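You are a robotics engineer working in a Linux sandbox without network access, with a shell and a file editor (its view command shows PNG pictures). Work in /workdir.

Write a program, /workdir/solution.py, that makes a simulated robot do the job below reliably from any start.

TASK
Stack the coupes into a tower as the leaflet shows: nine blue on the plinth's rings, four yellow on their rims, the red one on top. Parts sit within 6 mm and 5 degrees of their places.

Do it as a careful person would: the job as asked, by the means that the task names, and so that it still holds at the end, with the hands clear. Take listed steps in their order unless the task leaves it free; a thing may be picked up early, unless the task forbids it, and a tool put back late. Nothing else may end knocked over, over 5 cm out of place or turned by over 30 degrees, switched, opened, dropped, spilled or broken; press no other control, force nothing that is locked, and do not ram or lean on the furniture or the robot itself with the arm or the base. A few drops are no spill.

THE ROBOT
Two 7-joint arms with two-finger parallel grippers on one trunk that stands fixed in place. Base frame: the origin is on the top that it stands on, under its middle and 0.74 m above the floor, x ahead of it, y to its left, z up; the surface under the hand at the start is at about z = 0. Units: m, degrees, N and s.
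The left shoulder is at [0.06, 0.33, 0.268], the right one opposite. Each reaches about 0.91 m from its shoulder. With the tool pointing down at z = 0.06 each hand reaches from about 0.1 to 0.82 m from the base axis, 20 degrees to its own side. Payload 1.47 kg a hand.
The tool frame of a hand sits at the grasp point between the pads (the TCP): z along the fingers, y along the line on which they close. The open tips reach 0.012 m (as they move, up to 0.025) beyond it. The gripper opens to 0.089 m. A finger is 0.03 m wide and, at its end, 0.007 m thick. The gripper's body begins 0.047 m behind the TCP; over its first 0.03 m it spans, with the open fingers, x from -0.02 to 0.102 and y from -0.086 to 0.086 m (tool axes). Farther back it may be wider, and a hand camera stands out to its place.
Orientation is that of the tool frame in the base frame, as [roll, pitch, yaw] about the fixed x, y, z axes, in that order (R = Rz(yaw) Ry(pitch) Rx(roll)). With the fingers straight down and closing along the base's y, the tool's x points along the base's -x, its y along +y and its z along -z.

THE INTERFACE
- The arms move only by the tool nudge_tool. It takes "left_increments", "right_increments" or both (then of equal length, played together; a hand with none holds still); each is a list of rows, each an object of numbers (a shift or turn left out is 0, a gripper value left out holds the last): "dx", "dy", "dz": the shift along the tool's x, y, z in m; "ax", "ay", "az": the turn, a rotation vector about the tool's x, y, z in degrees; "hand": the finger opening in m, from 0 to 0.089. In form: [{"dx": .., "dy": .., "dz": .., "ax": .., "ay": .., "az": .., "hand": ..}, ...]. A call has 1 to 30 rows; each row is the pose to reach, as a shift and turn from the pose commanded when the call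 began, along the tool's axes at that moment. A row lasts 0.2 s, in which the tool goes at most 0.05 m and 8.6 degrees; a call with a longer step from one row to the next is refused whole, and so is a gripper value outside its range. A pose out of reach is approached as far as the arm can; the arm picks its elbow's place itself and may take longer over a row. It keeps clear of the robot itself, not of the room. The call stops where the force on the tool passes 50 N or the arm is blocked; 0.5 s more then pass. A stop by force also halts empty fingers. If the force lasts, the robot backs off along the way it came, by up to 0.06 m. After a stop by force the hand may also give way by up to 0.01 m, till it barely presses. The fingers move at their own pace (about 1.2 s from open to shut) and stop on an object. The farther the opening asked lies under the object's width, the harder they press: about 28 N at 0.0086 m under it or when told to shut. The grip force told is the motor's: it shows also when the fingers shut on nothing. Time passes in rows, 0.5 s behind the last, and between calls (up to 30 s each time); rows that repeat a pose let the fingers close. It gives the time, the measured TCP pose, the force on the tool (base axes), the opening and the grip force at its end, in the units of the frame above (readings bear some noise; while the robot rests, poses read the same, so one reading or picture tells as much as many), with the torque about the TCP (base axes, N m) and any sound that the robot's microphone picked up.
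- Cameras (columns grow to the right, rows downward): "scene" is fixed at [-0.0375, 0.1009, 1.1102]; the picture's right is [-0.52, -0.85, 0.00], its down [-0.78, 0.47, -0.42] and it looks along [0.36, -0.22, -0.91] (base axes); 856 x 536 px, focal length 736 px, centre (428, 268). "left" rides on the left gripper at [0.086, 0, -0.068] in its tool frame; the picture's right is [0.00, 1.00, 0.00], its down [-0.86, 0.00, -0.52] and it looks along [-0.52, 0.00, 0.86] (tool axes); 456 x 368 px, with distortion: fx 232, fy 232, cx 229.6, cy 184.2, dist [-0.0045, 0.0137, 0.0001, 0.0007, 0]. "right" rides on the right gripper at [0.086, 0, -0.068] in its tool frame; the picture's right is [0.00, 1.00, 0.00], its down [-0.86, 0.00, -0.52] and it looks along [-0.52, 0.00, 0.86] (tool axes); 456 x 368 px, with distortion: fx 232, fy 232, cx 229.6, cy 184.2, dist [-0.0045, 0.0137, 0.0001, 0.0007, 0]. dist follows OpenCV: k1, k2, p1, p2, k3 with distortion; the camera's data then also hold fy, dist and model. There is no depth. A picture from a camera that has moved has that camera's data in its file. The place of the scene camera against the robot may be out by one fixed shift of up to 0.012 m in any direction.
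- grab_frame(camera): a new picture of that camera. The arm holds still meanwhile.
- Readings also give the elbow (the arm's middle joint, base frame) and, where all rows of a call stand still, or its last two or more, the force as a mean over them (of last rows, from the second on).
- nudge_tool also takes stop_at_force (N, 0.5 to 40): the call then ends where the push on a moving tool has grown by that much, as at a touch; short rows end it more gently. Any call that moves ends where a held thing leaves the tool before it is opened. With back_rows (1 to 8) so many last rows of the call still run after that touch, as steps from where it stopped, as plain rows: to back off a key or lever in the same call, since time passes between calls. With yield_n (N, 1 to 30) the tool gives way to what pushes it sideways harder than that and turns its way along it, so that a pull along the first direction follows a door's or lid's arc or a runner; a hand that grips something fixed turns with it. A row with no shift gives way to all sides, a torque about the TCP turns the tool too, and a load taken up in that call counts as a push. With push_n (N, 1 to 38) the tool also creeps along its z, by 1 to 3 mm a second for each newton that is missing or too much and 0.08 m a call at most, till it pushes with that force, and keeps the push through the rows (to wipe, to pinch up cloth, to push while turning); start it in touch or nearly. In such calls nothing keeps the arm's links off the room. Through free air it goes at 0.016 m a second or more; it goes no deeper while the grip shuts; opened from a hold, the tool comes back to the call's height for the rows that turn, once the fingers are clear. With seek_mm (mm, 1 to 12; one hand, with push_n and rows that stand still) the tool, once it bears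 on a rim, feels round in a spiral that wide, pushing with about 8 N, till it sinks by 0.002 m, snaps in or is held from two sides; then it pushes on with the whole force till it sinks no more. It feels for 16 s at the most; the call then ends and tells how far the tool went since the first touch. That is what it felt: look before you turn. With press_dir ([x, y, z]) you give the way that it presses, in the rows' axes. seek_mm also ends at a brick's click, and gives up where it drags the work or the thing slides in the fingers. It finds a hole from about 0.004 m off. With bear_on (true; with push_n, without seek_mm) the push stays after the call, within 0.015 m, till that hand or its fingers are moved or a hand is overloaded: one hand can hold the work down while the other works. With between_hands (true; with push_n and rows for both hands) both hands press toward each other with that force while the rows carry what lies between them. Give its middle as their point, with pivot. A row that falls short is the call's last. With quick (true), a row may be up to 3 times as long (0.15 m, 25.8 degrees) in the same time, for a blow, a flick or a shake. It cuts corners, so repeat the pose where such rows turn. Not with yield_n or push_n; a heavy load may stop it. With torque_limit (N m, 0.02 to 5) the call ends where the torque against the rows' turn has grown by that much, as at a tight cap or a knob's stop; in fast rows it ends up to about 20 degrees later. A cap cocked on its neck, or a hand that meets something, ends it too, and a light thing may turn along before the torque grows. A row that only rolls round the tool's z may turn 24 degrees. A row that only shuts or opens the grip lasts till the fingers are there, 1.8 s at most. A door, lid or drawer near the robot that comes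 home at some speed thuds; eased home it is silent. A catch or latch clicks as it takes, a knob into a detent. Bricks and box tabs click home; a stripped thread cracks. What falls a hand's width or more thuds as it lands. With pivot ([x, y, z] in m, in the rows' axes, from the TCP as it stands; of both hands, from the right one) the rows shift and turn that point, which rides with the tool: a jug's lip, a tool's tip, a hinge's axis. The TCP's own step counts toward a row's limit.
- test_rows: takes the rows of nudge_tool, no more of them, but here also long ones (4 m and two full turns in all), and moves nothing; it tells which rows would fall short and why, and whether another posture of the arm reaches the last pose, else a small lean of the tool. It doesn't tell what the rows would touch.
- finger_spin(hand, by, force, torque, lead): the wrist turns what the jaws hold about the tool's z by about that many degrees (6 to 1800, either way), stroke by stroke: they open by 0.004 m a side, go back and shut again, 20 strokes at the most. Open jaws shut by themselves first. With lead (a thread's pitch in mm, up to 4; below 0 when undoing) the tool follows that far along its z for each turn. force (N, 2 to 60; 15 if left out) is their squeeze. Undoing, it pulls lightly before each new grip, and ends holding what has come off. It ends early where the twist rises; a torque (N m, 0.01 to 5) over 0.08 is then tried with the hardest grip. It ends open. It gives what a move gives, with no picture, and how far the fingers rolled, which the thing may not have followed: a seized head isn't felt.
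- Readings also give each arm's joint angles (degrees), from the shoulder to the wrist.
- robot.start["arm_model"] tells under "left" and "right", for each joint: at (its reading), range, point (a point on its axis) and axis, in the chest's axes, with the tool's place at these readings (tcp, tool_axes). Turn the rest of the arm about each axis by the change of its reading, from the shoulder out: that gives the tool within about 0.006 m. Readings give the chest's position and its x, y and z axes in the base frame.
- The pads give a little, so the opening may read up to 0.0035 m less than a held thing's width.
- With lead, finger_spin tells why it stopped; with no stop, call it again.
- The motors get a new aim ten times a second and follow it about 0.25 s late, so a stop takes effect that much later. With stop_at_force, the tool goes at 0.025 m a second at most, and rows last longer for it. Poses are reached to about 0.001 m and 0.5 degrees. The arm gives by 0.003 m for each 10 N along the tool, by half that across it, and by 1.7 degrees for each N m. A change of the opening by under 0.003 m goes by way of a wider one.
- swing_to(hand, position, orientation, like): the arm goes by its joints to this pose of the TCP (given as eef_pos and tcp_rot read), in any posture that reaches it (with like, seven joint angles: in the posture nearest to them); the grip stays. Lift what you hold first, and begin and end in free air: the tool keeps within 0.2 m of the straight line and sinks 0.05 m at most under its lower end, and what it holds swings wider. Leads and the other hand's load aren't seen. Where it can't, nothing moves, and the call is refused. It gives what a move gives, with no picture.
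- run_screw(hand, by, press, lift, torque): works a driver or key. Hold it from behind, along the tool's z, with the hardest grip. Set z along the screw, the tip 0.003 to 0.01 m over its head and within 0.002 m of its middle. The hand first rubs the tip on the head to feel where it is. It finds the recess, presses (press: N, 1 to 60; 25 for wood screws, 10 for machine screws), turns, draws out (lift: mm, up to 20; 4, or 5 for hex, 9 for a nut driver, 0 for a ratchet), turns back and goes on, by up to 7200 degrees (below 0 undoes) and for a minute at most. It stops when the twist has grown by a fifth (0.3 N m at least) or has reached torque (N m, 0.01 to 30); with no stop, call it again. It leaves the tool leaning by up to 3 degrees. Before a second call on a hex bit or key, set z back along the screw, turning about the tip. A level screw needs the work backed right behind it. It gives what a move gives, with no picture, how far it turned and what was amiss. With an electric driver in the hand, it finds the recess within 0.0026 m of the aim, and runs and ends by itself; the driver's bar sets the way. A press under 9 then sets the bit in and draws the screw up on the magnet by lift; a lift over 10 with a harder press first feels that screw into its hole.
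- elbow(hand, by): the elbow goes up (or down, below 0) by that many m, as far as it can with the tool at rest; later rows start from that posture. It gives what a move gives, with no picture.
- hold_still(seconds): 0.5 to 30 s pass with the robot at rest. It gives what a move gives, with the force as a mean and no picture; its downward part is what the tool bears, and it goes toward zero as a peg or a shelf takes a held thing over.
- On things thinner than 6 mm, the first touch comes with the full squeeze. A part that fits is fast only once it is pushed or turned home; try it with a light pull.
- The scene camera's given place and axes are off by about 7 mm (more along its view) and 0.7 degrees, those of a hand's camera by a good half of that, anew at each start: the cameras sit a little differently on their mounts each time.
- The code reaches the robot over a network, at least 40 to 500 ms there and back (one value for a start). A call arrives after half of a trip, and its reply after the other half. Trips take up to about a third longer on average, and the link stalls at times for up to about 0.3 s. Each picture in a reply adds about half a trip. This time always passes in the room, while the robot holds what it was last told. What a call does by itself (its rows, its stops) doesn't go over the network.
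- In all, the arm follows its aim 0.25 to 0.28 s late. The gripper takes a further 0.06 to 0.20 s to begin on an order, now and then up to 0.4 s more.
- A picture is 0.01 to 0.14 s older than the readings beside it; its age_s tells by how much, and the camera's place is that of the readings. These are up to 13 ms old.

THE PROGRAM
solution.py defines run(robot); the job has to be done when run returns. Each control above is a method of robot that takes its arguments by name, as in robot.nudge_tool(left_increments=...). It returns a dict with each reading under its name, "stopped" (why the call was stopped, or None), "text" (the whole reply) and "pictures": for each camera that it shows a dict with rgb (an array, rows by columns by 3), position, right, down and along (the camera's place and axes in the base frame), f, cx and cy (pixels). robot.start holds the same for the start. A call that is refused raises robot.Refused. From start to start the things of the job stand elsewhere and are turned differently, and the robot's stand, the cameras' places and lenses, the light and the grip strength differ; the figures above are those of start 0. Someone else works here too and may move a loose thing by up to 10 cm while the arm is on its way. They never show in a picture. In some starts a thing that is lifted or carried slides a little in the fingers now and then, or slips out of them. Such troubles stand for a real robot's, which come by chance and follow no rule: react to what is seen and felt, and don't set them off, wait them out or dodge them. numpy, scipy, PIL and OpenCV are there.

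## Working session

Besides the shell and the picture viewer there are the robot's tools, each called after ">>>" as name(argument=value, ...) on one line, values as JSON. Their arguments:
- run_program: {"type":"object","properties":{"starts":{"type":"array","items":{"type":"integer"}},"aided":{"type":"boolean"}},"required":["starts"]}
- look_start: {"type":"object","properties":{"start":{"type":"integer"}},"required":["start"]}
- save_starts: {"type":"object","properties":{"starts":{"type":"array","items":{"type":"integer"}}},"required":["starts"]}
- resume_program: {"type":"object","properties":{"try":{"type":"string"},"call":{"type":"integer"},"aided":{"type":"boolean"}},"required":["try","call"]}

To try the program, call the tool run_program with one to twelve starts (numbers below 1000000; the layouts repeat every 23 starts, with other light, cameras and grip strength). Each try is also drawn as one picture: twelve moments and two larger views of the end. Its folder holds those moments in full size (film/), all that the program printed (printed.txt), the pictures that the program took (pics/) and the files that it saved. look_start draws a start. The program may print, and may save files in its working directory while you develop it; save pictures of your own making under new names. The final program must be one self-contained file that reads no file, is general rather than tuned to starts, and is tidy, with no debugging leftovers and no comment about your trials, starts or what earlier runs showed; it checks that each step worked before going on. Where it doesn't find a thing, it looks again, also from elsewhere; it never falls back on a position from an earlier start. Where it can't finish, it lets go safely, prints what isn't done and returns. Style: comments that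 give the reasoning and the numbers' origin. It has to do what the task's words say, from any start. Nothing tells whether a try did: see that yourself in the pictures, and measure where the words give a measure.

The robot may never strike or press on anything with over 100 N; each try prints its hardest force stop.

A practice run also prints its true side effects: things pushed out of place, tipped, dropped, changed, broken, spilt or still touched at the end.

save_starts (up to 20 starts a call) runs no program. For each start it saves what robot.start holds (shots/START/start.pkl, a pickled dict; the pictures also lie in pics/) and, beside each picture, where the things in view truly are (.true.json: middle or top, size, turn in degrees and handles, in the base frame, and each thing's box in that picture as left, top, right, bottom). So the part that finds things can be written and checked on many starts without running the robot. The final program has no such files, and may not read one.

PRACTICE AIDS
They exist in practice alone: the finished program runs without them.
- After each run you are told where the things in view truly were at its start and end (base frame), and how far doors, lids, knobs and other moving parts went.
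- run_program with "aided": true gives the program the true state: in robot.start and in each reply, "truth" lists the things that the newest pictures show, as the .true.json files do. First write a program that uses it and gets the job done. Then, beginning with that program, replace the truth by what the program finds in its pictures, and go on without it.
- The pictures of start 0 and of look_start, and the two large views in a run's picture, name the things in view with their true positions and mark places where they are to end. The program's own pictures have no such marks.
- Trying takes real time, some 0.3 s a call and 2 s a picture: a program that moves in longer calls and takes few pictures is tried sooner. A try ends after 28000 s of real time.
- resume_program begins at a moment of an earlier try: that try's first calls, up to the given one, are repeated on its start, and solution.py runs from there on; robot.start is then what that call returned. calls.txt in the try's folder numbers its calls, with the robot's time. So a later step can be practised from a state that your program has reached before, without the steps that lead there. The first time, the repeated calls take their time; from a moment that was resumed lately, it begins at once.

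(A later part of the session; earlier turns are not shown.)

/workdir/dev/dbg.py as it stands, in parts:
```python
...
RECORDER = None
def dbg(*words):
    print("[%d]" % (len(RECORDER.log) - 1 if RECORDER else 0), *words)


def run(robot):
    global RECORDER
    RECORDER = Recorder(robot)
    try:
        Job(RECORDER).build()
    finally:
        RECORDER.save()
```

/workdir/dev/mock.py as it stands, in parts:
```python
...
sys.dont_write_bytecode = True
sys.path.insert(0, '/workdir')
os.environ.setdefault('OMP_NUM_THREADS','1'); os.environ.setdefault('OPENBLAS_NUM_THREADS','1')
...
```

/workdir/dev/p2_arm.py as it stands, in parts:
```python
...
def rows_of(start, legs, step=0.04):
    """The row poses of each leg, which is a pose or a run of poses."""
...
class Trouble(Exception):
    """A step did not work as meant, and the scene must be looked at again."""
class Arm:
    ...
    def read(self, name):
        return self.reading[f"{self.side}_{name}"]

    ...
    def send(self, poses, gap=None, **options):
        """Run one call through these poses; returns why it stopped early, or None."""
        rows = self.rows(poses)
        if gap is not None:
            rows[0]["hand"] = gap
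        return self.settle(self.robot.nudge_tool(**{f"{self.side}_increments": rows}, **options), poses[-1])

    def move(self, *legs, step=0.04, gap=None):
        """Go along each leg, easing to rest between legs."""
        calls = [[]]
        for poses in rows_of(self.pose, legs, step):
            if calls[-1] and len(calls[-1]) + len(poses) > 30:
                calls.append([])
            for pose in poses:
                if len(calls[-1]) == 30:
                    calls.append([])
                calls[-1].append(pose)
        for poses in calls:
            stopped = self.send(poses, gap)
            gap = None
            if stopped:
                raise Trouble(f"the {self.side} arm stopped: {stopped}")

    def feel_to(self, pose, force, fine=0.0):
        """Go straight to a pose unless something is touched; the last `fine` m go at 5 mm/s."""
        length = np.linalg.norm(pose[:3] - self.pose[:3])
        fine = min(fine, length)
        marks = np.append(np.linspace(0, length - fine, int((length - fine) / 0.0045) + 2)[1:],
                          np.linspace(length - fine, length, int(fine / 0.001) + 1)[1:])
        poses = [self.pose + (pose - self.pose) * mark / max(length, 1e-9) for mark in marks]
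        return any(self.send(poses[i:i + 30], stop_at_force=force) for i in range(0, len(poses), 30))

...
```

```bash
        return next((move for move in self.moves() if self.ways(move, parked=True)), None)


# ---------------------------------------------------------------- the job

class Job:
    def __init__(self, robot):
        self.robot = robot
        self.arms = [Arm(robot, "left"), Arm(robot, "right")]
        self.scene = Scene(robot, self.arms)
        self.pilot = Pilot(self.arms, self.scene)
        self.planner = None

    # ------------------------------------------------------------ finding things

    def find_plinth(self, views):
        """The plinth's rough place, from these views or else from over the table."""
        contrast, plinth = max((search_plinth(view) for view in views), key=lambda hit: hit[0])
        for (x, y), arm in product(((0.42, 0.22), (0.36, 0.10), (0.46, 0.0), (0.30, 0.05)), self.arms):
            # With all nine rings in view the contrast is 0.25 or more, with six under 0.15.
            if contrast <= 0.2 and self.pilot.travel(arm, arm.pose_at((x, y * arm.outward, 0.36))):
                contrast, plinth = max((search_plinth(self.scene.look(eye)) for eye in (arm, None)), key=lambda hit: hit[0])
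        if contrast <= 0.2:
            raise Trouble("the plinth was not found")
        return plinth

    def survey(self):
        """Find the plinth, calibrate the cameras on its rings, then find leaflet and coupes."""
        scene, views, sightings = self.scene, self.scene.first_views, []
        scene.plinth = self.find_plinth(views)
        self.pilot.find_homes()
        for arm in self.arms:
            for twist, aside in ((-100, 0.07), (0, -0.04), (100, 0.07))[::1 if arm.twist(arm.pose) < 0 else -1]:
                aside = max(aside, 0.29 - arm.reach(scene.plinth))
                place = scene.plinth[:2] + aside * unit(arm.bearing(scene.plinth))
                if any(self.pilot.go(arm, arm.pose_at(at_height(place, z), twist * share))
                       for z, share in product((0.22, 0.28), (1.0, 0.7, 0.4))):
                    views.append(scene.look(arm))
                    contrast, rough = search_plinth(views[-1])
                    rough, agreeing = follow_plinth(views[-1], rough if contrast > 0.2 else scene.plinth)
                    dbg("cal", arm.side, round(arm.twist(arm.pose)), round(contrast, 2), agreeing, rough.round(4))  #D
                    if agreeing > 60:
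                        sightings.append((views[-1], rough))
                        scene.plinth = rough
        if not sightings:
            raise Trouble("the plinth's rings were not seen well enough")
        contrast, rough = search_plinth(views[0])
        if contrast > 0.2:
            sightings.append((views[0], follow_plinth(views[0], rough)[0]))
        scene.plinth, mounts, error = calibrate(sightings)
        scene.mounts.update(mounts)
        for view in views:
            view.remount(scene.mounts[view.camera])
        scene.leaflet = search_leaflet(views)[1]
        self.pilot.strains.clear()
        for view in views:
            scene.note_coupes(view)
        dbg(f"plinth at {scene.plinth.round(4)}, rings fit to {error:.2f} mm; leaflet at {scene.leaflet.round(3)}")  #D

    def look_at(self, place):
        """Up to two views of a place from unlike sides."""
        views = []
        for arm, twist in product(sorted(self.arms, key=lambda arm: (arm.reach(place) < 0.1, arm.reach(place))),
                                  (-50, 50, 0, -110, 110)):
            # The camera looks back under the hand, so the hand goes beyond the place.
            for beyond in (0.08, 0.16, 0.24, 0.0) if len(views) < 2 else ():
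                pose = np.array([*(place[:2] + beyond * unit(arm.bearing(place) + twist)), 0.27, 180, 0, arm.bearing(place) + twist])
                if self.pilot.go(arm, pose):
                    views.append(self.scene.look(arm))
                    break
        return views

    def search(self, near=None):
        """Look for the missing coupes: near a place, wherever colour shows, and all over the table."""
        scene, views, visited = self.scene, [], []
        lookouts = [(arm, (x, scene.plinth[1] + aside * arm.outward), twist) for arm in self.arms
                    for x, aside, twist in ((0.38, 0.42, 0), (0.45, 0.28, -130 * arm.outward), (0.30, 0.08, 0), (0.48, 0.05, 0),
                                            (0.24, 0.48, 0), (0.54, 0.40, 0), (0.2, 0.0, 90 * arm.outward))]
        lookouts.sort(key=lambda lookout: lookout[0] in self.pilot.at_home)
        hints, fresh = [] if near is None else [near[:2]], [scene.look()] if scene.missing() else []
        while scene.missing():
            for view in fresh:
                scene.note_coupes(view)
            # The scene camera is too coarse, and too often behind an arm, to tell an attitude.
            views += [view for view in fresh if view.camera != "scene"]
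            if len(views) > 1 and fresh:
                scene.note_strays(views[-4:])
            hints += [hint for view in fresh for hint in scene.hints(view)]
            hints = [hint for hint in hints if all(np.linalg.norm(hint - place) > 0.1 for place in visited)]
            if not scene.missing():
                break
            if hints and len(visited) < 6:
                dbg("  hint", hints[0].round(3), scene.missing())  #D
                visited.append(hints[0])
                fresh = self.look_at(hints[0])
            elif lookouts:
                arm, place, twist = lookouts.pop(0)
                fresh = [scene.look(arm)] if self.pilot.go(arm, arm.pose_at((*place, 0.34), twist)) else []
            else:
                break

    # ------------------------------------------------------------ handling a coupe

    def fetch(self, move):
        """Go to a coupe, take a last look, and grip it; returns the way on to its place."""
        arm, scene, coupe = move.arm, self.scene, move.coupe
        if not self.pilot.go(arm, over(move.pick)):
            raise Trouble(f"the {arm.side} hand has no way to the coupe")
        view = scene.look(arm)
        seen, share = scene.resting(view, coupe, reaches=(0.014, 0.008, 0.004, 0.002))
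        scene.loose.remove(coupe)
        scene.note_coupes(view)
        if share < 0.5:
            raise Trouble(f"no {coupe.colour} coupe is at {coupe.sole.round(3)}")
        scene.loose = [other for other in scene.loose if np.linalg.norm(other.along(0.04) - seen.along(0.04)) > 0.03] + [seen]
        yaw = move.pick[5] + wrap(heading(seen.axis) - heading(coupe.axis)) * coupe.fallen
        move = move._replace(coupe=seen, pick=grip_pose(seen, move.pick[4], yaw))
        ways = self.planner.ways(move, parked=False)
        if not ways:
            raise Trouble("the coupe is not where the hand can get it as planned")
        self.pilot.follow(arm, ways[0].steps)
        if arm.feel_to(move.pick, force=4):
            raise Trouble(f"the fingers met something on their way down: {arm.reading['stopped']}")
        gap = arm.set_gap(SHUT)
        dbg("pick", arm.side, coupe.colour, seen.sole.round(4), "moved", ((seen.sole - coupe.sole) * 1000).round(1), round(share, 2), "gap", gap, arm.read("grip_force"), "twist", round(arm.twist(move.pick)), "pitch", move.pick[4], "swivels", ways[0].steps[::2], ways[1].steps[::2])  #D
        scene.loose.remove(seen)
        if not arm.holding or abs(gap - 2 * BOWL_RADIUS) > 0.005:
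            raise Trouble("the fingers did not close on a bowl")
        arm.held = seen
        return ways[1]

    def measure_held(self, arm, view, rests_at=None):
        """Update the held coupe's pose from a view; returns whether its outline was found.

        Between the pads it can slide and swing, but hardly go sideways.
        """
        guess, across = arm.held, axes_of(arm.pose).apply([0, 1.0, 0])
        if rests_at is not None:
            guess.sole[2] = rests_at
        swing = guess.axes.apply(across, inverse=True)[:2]
        freedom = np.array([(*np.cross(across, (0, 0, 0.005)), 0, 0), (*across * 0.002, 0, 0),
                            (0, 0, 0.005 if rests_at is None else 0.0003, 0, 0),
                            (0, 0, 0, *swing * 6), (0, 0, 0, -swing[1] * 0.5, swing[0] * 0.5)])
        view, best = self.scene.apart(view, guess), (guess, 0.0)
        for swung in (0, -2, 2, -4, 4):
            coupe, share = fit_coupe([view], guess.moved(swung * freedom[3]), freedom, reaches=(0.009, 0.005, 0.003, 0.002))
            if share > best[1] and np.linalg.norm(coupe.along(GRIP_HEIGHT) - guess.along(GRIP_HEIGHT)) < 0.018:
                best = (coupe, share)
            if best[1] > 0.7:
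                break
        dbg("  held", ((best[0].sole - guess.sole) * 1000).round(1), "tilt %.1f" % best[0].tilt, round(best[1], 2), "gap", arm.read("finger_gap"))  #D
        if best[1] > 0.4:
            arm.held = best[0]
        return best[1] > 0.4

    def lower(self, arm, sole):
        """Lower the held coupe, upright, till it touches down on a sole's place."""
        goal = upright_at(arm.pose, arm.held, sole)
        touched = arm.feel_to(raised(goal, 0.005), force=3) or arm.feel_to(raised(goal, -0.006), force=2, fine=0.011)
        dbg("  down", touched, ((arm.held.sole - sole) * 1000).round(1), (arm.reading["stopped"] or "")[:50])  #D
        if not arm.holding:
            raise Trouble("the coupe slipped out")
        if not touched or arm.held.sole[2] - sole[2] > 0.008:
            raise Trouble("the coupe did not touch down where it should")

    def deliver(self, move, way):
        """Carry the held coupe to its place, set it down by touch, let go and look at it."""
        arm, scene, sole = move.arm, self.scene, move.sole
        self.pilot.follow(arm, way.steps[:-1])
        if arm.feel_to(way.steps[-1], force=3):
            raise Trouble(f"the coupe met something on its way down: {arm.reading['stopped']}")
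        view = scene.look(arm)
        self.measure_held(arm, view)
        plinth, agreeing = follow_plinth(view.without(arm.held.parts()), scene.plinth)  #D
        dbg("  plinth", agreeing, ((plinth - scene.plinth) * (1000, 1000, 1)).round(1))  #D
        goal = upright_at(arm.pose, arm.held, sole)
        near = shifted(goal, (*(arm.pose - move.put)[:2] / 5, 0.009))
        if not self.pilot.passable(arm, [near, goal]):
            raise Trouble("the coupe has slid too far in the fingers to go in")
        arm.move(near, step=0.012)
        self.lower(arm, sole)
        for _ in range(2 if move.slot else 0):
            if (not self.measure_held(arm, scene.look(arm), rests_at=sole[2])
                    or (np.linalg.norm(arm.held.sole - sole) < CLOSE_ENOUGH / 2 and arm.held.tilt < 3)):
                break
            arm.move(raised(arm.pose, 0.005), raised(upright_at(arm.pose, arm.held, sole), 0.007))
            self.lower(arm, sole)
        arm.set_gap(OPEN)
        arm.held = None
        arm.move(backed(arm.pose, arm.pose[2] + 0.045), step=0.025)
        seen, share = scene.resting(scene.look(arm), Coupe(move.coupe.colour, sole))
        dbg(f"{move.slot}: off by {((seen.sole - sole) * 1000).round(1)} mm", round(share, 2), arm.side, arm.reading["t"], sole.round(4))  #D
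        if share < 0.4:
            raise Trouble("the coupe does not stand where it was let go")
        if move.slot and np.linalg.norm(seen.sole - sole) < CLOSE_ENOUGH:
            move.slot.coupe = seen
        else:
            scene.loose.append(seen)
            self.planner.spots_used.append(sole)

    def carry_out(self, move):
        if move.arm.load:
            self.pilot.make_way_for(move.arm)
            ways = self.planner.ways(move, parked=False)
            if not ways:
                raise Trouble("there is no way to set the coupe down")
        self.deliver(move, ways[1] if move.arm.load else self.fetch(move))

    def recover(self, arm):
        """After trouble: get the hand clear, and find out where the coupes are now."""
        if arm.load and arm.holding:
            arm.move(raised(arm.pose, 0.015))
            self.measure_held(arm, self.scene.look(arm))
            return
        near = arm.pose[:3]
        arm.held = None
        arm.set_gap(OPEN)
        arm.move(over(arm.pose) if arm.pose[2] < 0.28 else arm.pose, step=0.025)
        if self.scene.missing():
            # A fallen coupe rolls for about three seconds.
            self.robot.hold_still(seconds=3)
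            self.search(near)

    def build(self):
        self.survey()
        self.search()
        dbg("missing", self.scene.missing(), len(self.scene.loose))  #D
        self.planner = Planner(self.arms, self.scene, self.pilot)
        troubles = 0  #D
        for _ in range(36):
            move = self.scene.gaps() and self.planner.choose()
            if not move:
                if self.scene.gaps(): dbg("NO PLAN", [(c.colour, c.sole.round(3)) for c in self.scene.loose], [str(s) for s in self.planner.next_slots()])  #D
                break
            try:
                self.carry_out(move)
            except (Trouble, self.robot.Refused) as trouble:
                dbg("TROUBLE", trouble, move.arm.pose.round(3))  #D
                troubles += 1  #D
                if troubles > 4: break  #D
                self.planner.failed.append(move)
                self.recover(move.arm)
        arm = min(self.arms, key=lambda arm: arm in self.pilot.at_home)  #D
        if not arm.load:  #D
            for twist in (-50, 50):  #D
                for beyond in (0.10, 0.18):  #D
                    yaw = arm.bearing(self.scene.plinth) + twist  #D
                    if self.pilot.go(arm, np.array([*(self.scene.plinth[:2] + beyond * unit(yaw)), 0.33, 180, 0, yaw])):  #D
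                        self.scene.look(arm)  #D
                        break  #D
        for arm in self.arms:
            if not arm.load:
                self.pilot.park(arm)


def run(robot):
    Job(robot).build()
EOF
rm p3_job.py
cat > mk.sh <<'EOF'
#!/bin/bash
# mk.sh dbg.py: debugging build; mk.sh: final build
cd /workdir/dev
if [ -n "$1" ]; then cat p1_vision.py p2_arm.py p3_scene.py p4_job.py "$@" > ../solution.py; else cat p1_vision.py p2_arm.py p3_scene.py p4_job.py | sed '/#D$/d' > ../solution.py; fi
python3 -c "import sys; sys.path.insert(0,'/workdir'); sys.dont_write_bytecode=True; import solution"; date
EOF
python3 - <<'EOF'
s=open('/workdir/dev/p1_vision.py').read()
s=s.replace('''    def parts(self, count=24):
        return [self.place(circles(profile, count)) for profile in (BOWL, FOOT, STEM)]
''','''    def parts(self, count=24, margin=0.0):
        """Bowl, foot and stem, each as the corners of a convex body."""
        return [self.place(circles(np.add(profile, (margin, 0)), count)) for profile in (BOWL, FOOT, STEM)]
''')
open('/workdir/dev/p1_vision.py','w').write(s)
s=open('/workdir/dev/mock.py').read()
old=s[s.index("    def tube("):s.index("    def test_rows(")]
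new='''    def selfhit(self, side, q, pose):
        if q is None or self.arms[side].slack(q) < 0: return 'joint'
        o = 'left' if side == 'right' else 'right'; mine = self.arms[side].bulk(q); his = self.arms[o].bulk(self.q[o])
        if S.between(mine[S.SWINGING], his) < 0 or S.clearance(pose, his) < -0.003: return 'other arm'
        if S.between(mine[S.SWINGING], S.POLE) < 0 or S.clearance(pose, S.POLE) < -0.003: return 'pole'
        if S.between(mine[S.WRIST], mine[S.TRUNK]) < 0 or S.clearance(pose, mine[S.TRUNK]) < -0.003: return 'own trunk'
'''
s=s.replace(old,new)
s=s.replace("S.clearance(pose, self.gap[side], pts) <= 0","S.clearance(pose, pts, S.hand_boxes(self.gap[side])) <= 0")
s=s.replace('''m, r = arm.bulk(q); room = (0.64 - np.abs(m[:, 1] - self.mid) - r).min()''','''b = arm.bulk(q)[S.SWINGING]; room = np.minimum(0.64 + b[:, 1] - self.mid - b[:, 3], np.maximum(0.64 - b[:, 1] + self.mid, self.leaflet[0] - 0.28 - b[:, 0]) - b[:, 3]).min()
                if S.between(b, pts) < 0: self.note('arm hits things %s' % side)''')
s=s.replace("loc = R.apply(k.along(0.071) - pose[:3], inverse=True)","loc = R.apply(k.along(0.068) - pose[:3], inverse=True)")
s=s.replace("if want < 0.056 and abs(loc[0])","if want < 0.056 and abs(k.axis @ R.apply([0, 1, 0])) < 0.2 and abs(loc[0])")
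s=s.replace("self.t += 1.5; self.q[hand] = self.arms[hand].solve(self.pose[hand], np.array(like)); return self.reply()","self.t += 1.5; self.swings += 1; self.q[hand] = self.arms[hand].solve(self.pose[hand], np.array(like)); return self.reply()")
s=s.replace("self.pics = 0; self.tests = 0","self.pics = 0; self.tests = 0; self.swings = 0")
s=s.replace("tests=%d events=%s'","tests=%d swings=%d events=%s'").replace("self.tests, self.events)","self.tests, self.swings, self.events)")
s=s.replace("self.held[side] = None; self.gap[side] = 0.04\n","self.held[side] = None; self.gap[side] = 0.04; self.force[side] = 0\n")
open('/workdir/dev/mock.py','w').write(s)
EOF
./mk.sh dbg.py && time python3 mock.py 5 2>&1 | grep -v '  new\|  held\|  down\|  plinth' | cut -c1-220 | head -90
```

```text
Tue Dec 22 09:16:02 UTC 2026
[0] home left [  0.29   0.61   0.36 180.     0.    50.  ] [ 34.01 -51.45 -50.   114.19 -37.72 101.73  38.49]
[0] home right [  0.47  -0.26   0.36 180.     0.    10.  ] [ 10.   -11.07   0.   107.11  -0.    83.96  -0.  ]
[5] cal left -100 0.28 216 [ 0.205   0.142  11.0008]
[8] cal left 0 0.3 216 [ 0.205   0.142  10.9986]
[11] cal left 100 0.26 211 [ 0.205   0.142  11.0016]
[17] cal right 100 0.27 216 [ 0.205   0.142  10.9962]
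[20] cal right 0 0.2 200 [ 0.205   0.142  11.0019]
[23] cal right -100 0.26 211 [ 0.205   0.142  11.0067]
[23] plinth at [ 0.205   0.142  11.0039], rings fit to 0.03 mm; leaflet at [0.518 0.092 0.   ]
[23] missing [] 14
[23] front [ 1. -1.] [34.3 49.3 17.7 18.4] 
 [[ 1.1  1.8 20.   0.9  1.5 20.   0.8  1.1  1.7  0.9  0.8  0.8  1.1  0.2]
 [ 0.8  0.8  0.8  0.8  0.8  0.8  0.8  0.8  0.8  0.8  0.2  0.8  0.8  0.2]]
Traceback (most recent call last):
  File "/workdir/dev/mock.py", line 199, in one
    try: S.run(m)
         ~~~~~^^^
  File "/workdir/solution.py", line 1711, in run
    Job(RECORDER).build()
    ~~~~~~~~~~~~~~~~~~~^^
  File "/workdir/solution.py", line 1650, in build
    self.carry_out(move)
    ~~~~~~~~~~~~~~^^^^^^
  File "/workdir/solution.py", line 1621, in carry_out
    self.deliver(move, ways[1] if move.arm.load else self.fetch(move))
                                                     ~~~~~~~~~~^^^^^^
  File "/workdir/solution.py", line 1521, in fetch
    if not self.pilot.go(arm, over(move.pick)):
           ~~~~~~~~~~~~~^^^^^^^^^^^^^^^^^^^^^^
  File "/workdir/solution.py", line 1170, in go
    self.make_way_for(arm)
    ~~~~~~~~~~~~~~~~~^^^^^
  File "/workdir/solution.py", line 1163, in make_way_for
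    if not self.park(self.other(arm)) and not arm.load and self.park(arm):
           ~~~~~~~~~^^^^^^^^^^^^^^^^^
  File "/workdir/solution.py", line 1154, in park
    if arm in self.homes and arm not in self.at_home and self.travel(arm, self.homes[arm][0]):
                                                         ~~~~~~~~~~~^^^^^^^^^^^^^^^^^^^^^^^^^
  File "/workdir/solution.py", line 1148, in travel
    self.follow(arm, way.steps)
    ~~~~~~~~~~~^^^^^^^^^^^^^^^^
  File "/workdir/solution.py", line 1139, in follow
    arm.move(*legs, step=0.04 if arm.load else 0.048, gap=None if arm.load else OPEN)
    ~~~~~~~~^^^^^^^^^^^^^^^^^^^^^^^^^^^^^^^^^^^^^^^^^^^^^^^^^^^^^^^^^^^^^^^^^^^^^^^^^
  File "/workdir/solution.py", line 821, in move
    stopped = self.send(poses, gap)
  File "/workdir/solution.py", line 807, in send
    rows[0]["hand"] = gap
    ~~~~^^^
IndexError: list index out of range
RESULT 5 BAD done=0 worst=320.1 carries=0 t=37 pics=9 tests=8 swings=1 events=['CRASH'] cpu 15
real	0m16.265s
user	0m15.655s
sys	0m0.590s
```

```bash
cd /workdir/dev && python3 - <<'EOF'
s=open('p2_arm.py').read()
old=s[s.index("        calls = [[]]\n"):s.index("    def feel_to(")]
new='''        calls = []
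        for poses in rows_of(self.pose, legs, step):
            if calls and len(calls[-1]) + len(poses) <= 30:
                calls[-1] = np.vstack([calls[-1], poses])
            else:
                calls += [poses[i:i + 30] for i in range(0, len(poses), 30)]
        for poses in calls:
            stopped = self.send(poses, gap)
            gap = None
            if stopped:
                raise Trouble(f"the {self.side} arm stopped: {stopped}")

'''
s=s.replace(old,new)
open('p2_arm.py','w').write(s)
EOF
./mk.sh dbg.py && time python3 mock.py 5 2>&1 | grep -v '  new\|  held\|  down\|  plinth\|\] cal' | cut -c1-200 | head -70
```

```text
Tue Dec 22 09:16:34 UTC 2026
[0] home left [  0.29   0.61   0.36 180.     0.    50.  ] [ 34.01 -51.45 -50.   114.19 -37.72 101.73  38.49]
[0] home right [  0.47  -0.26   0.36 180.     0.    10.  ] [ 10.   -11.07   0.   107.11  -0.    83.96  -0.  ]
[23] plinth at [ 0.205   0.142  11.0039], rings fit to 0.03 mm; leaflet at [0.518 0.092 0.   ]
[23] missing [] 14
[23] front [ 1. -1.] [34.3 49.3 17.7 18.4] 
 [[ 1.1  1.8 20.   0.9  1.5 20.   0.8  1.1  1.7  0.9  0.8  0.8  1.1  0.2]
 [ 0.8  0.8  0.8  0.8  0.8  0.8  0.8  0.8  0.8  0.8  0.2  0.8  0.8  0.2]]
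[34] pick left red [0.172 0.385 0.   ] moved [-0. -0.  0.] 1.0 gap 0.0555 28 twist 0 pitch 20.0 swivels [None, None, None] [None, None, None]
[44] None: off by [-0.  -0.1  0. ] mm 0.96 left 72.5 [0.23 0.52 0.  ]
[53] pick right blue [ 0.355 -0.074  0.   ] moved [-0.1  0.1  0. ] 1.0 gap 0.0555 28 twist -104 pitch 0.0 swivels [None, None, None] [None, None, 0]
[66] blue at [-1.0, 1.0]: off by [-0.2  0.  -0. ] mm 1.0 right 107.3 [0.1323 0.191  0.012 ]
[82] pick left blue [0.269 0.327 0.   ] moved [-0.  0.  0.] 1.0 gap 0.0555 28 twist 15 pitch 0.0 swivels [None, None, -50] [None, 0, None]
[97] blue at [-1.0, 0.0]: off by [-0.1  0.  -0. ] mm 0.98 left 153.4 [0.1441 0.1302 0.012 ]
[102] pick left blue [0.4239 0.047  0.    ] moved [-0.2 -0.   0. ] 1.0 gap 0.0555 28 twist 30 pitch 0.0 swivels [None, None, None] [None, None, None]
[113] blue at [-1.0, -1.0]: off by [ 0.1 -0.1 -0. ] mm 0.98 left 176.8 [0.156  0.0693 0.012 ]
[121] pick right blue [ 0.376 -0.189  0.   ] moved [-0.1  0.4  0. ] 1.0 gap 0.0555 28 twist 0 pitch 0.0 swivels [None, None, None] [None, None, None]
[132] blue at [0.0, 1.0]: off by [-0.1  0.1 -0. ] mm 0.98 right 208.3 [0.1932 0.2029 0.012 ]
[137] pick right blue [ 0.357 -0.284  0.   ] moved [-0.2  0.   0. ] 1.0 gap 0.0555 28 twist -104 pitch 0.0 swivels [None, None, None] [None, None, None]
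[148] blue at [1.0, 1.0]: off by [-0.1 -0.  -0. ] mm 0.98 right 234.1 [0.254  0.2147 0.012 ]
[158] pick left blue [0.4489 0.215  0.    ] moved [-0.3 -0.   0. ] 1.0 gap 0.0555 28 twist 0 pitch 0.0 swivels [None, None, None] [None, None, 0]
[171] blue at [0.0, 0.0]: off by [ 0.1 -0.1 -0. ] mm 0.87 left 270.4 [0.205 0.142 0.012]
[176] pick left blue [0.3919 0.332  0.    ] moved [-0.  -0.1  0. ] 1.0 gap 0.0555 28 twist 15 pitch 0.0 swivels [None, None, None] [None, None, None]
[187] blue at [0.0, -1.0]: off by [ 0.1 -0.  -0. ] mm 0.89 left 294.8 [0.2168 0.0811 0.012 ]
[192] pick left blue [0.498  0.3789 0.    ] moved [-0.  -0.1  0. ] 1.0 gap 0.0555 28 twist 30 pitch 0.0 swivels [None, None, None] [None, None, None]
[203] blue at [1.0, 0.0]: off by [-0.  -0.1 -0. ] mm 0.89 left 319.4 [0.2659 0.1538 0.012 ]
[203]   no fetch left [ 0.112 -0.146  0.   ] 45 0 -> [0.278 0.093 0.012] 13 reach [  0.27   0.15   0.29 180.01  -0.12 -34.  ]
[203]   no fetch left [ 0.112 -0.146  0.   ] 74 0 -> [0.278 0.093 0.012] 13 reach [  0.27   0.15   0.29 180.01  -0.12 -34.  ]
[203]   no carry left [ 0.112 -0.146  0.   ] 104 0 -> [0.278 0.093 0.012] 13 [-0.     0.245  0.107  0.127] [  0.12  -0.14   0.13 180.     0.    21.26]
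[208] pick left blue [ 0.112  -0.1461  0.    ] moved [-0.   0.1  0. ] 1.0 gap 0.0555 28 twist 135 pitch 0.0 swivels [None, None, None] [None, None, None]
[219] blue at [1.0, -1.0]: off by [ 0.1 -0.1 -0. ] mm 0.89 left 344.4 [0.2777 0.093  0.012 ]
[224] pick left yellow [0.3159 0.4359 0.    ] moved [-0.1 -0.   0. ] 1.0 gap 0.0555 28 twist 15 pitch 0.0 swivels [None, None, None] [None, None, None]
[235] yellow at [-0.5, 0.5]: off by [-0.1  0.1  0. ] mm 0.99 left 366.2 [0.1686 0.1665 0.09  ]
[240] pick left yellow [0.492  0.4919 0.    ] moved [ 0. -0.  0.] 1.0 gap 0.0555 28 twist 30 pitch 0.0 swivels [None, None, None] [None, None, None]
[251] yellow at [-0.5, -0.5]: off by [-0.2  0.1  0. ] mm 0.96 left 389.6 [0.1805 0.1057 0.09  ]
[260] pick right yellow [ 0.242 -0.156  0.   ] moved [0.  0.1 0. ] 1.0 gap 0.0555 28 twist 0 pitch 0.0 swivels [None, None, None] [None, None, None]
[271] yellow at [0.5, 0.5]: off by [-0.1  0.1  0. ] mm 0.95 right 418.6 [0.2295 0.1783 0.09  ]
[283] pick left yellow [ 0.235  -0.2389  0.    ] moved [0.  0.1 0. ] 1.0 gap 0.0555 28 twist 0 pitch 0.0 swivels [None, None, None] [None, None, None]
[294] yellow at [0.5, -0.5]: off by [-0.1 -0.   0. ] mm 0.83 left 453.7 [0.2413 0.1175 0.09  ]
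[301] pick left red [0.23   0.5199 0.    ] moved [ 0.1 -0.   0. ] 1.0 gap 0.0555 28 twist 15 pitch 0.0 swivels [None, None, None] [None, None, None]
[312] red at [0.0, 0.0]: off by [-0.2  0.1  0. ] mm 1.0 left 479.9 [0.205 0.142 0.168]
RESULT 5 OK  done=14 worst=0.3 carries=15 t=494 pics=70 tests=50 swings=35 events=[] cpu 43
real	0m44.282s
user	0m43.656s
sys	0m0.616s
```

```bash
cd /workdir/dev && cat > all.sh <<'EOF'
#!/bin/bash
# usage: all.sh tag starts...
tag=$1; shift; mkdir -p /tmp/mock/$tag; cd /workdir/dev; cp ../solution.py /tmp/mock/$tag/solution.py
printf '%s\n' "$@" | SOL=/tmp/mock/$tag xargs -P 2 -I{} sh -c "timeout 500 python3 mock.py {} > /tmp/mock/$tag/{}.txt 2>&1"
for n in "$@"; do echo "$(tail -1 /tmp/mock/$tag/$n.txt | cut -c8-220 | sed 's/ pics.*swings/ sw/; s/events=\[\]//') no=$(grep -c '  no ' /tmp/mock/$tag/$n.txt) tr=$(grep -c TROUBLE /tmp/mock/$tag/$n.txt)"; done
EOF
sed -i "s#sys.path.insert(0, '/workdir')#sys.path.insert(0, os.environ.get('SOL', '/workdir'))#" mock.py
python3 - <<'EOF'
s=open('/workdir/dev/dbg.py').read()
s=s.replace('''    print("[%d]" % (len(RECORDER.log) - 1 if RECORDER else 0), *words)''','''    print("[%d]" % (len(RECORDER.log) - 1 if RECORDER else 0), *words, file=OUT, flush=True)''')
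s=s.replace('''    global RECORDER
''','''    global RECORDER, OUT
    OUT = None if hasattr(robot, "verdict") else open("dbg.txt", "w")
''')
open('/workdir/dev/dbg.py','w').write(s)
EOF
./mk.sh dbg.py; ./all.sh a $(seq 0 22)
```

```text
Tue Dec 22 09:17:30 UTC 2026
Still running in the background as job /tmp/bash_jobs.1000/d3bc895aed39 (pid 3920).
```

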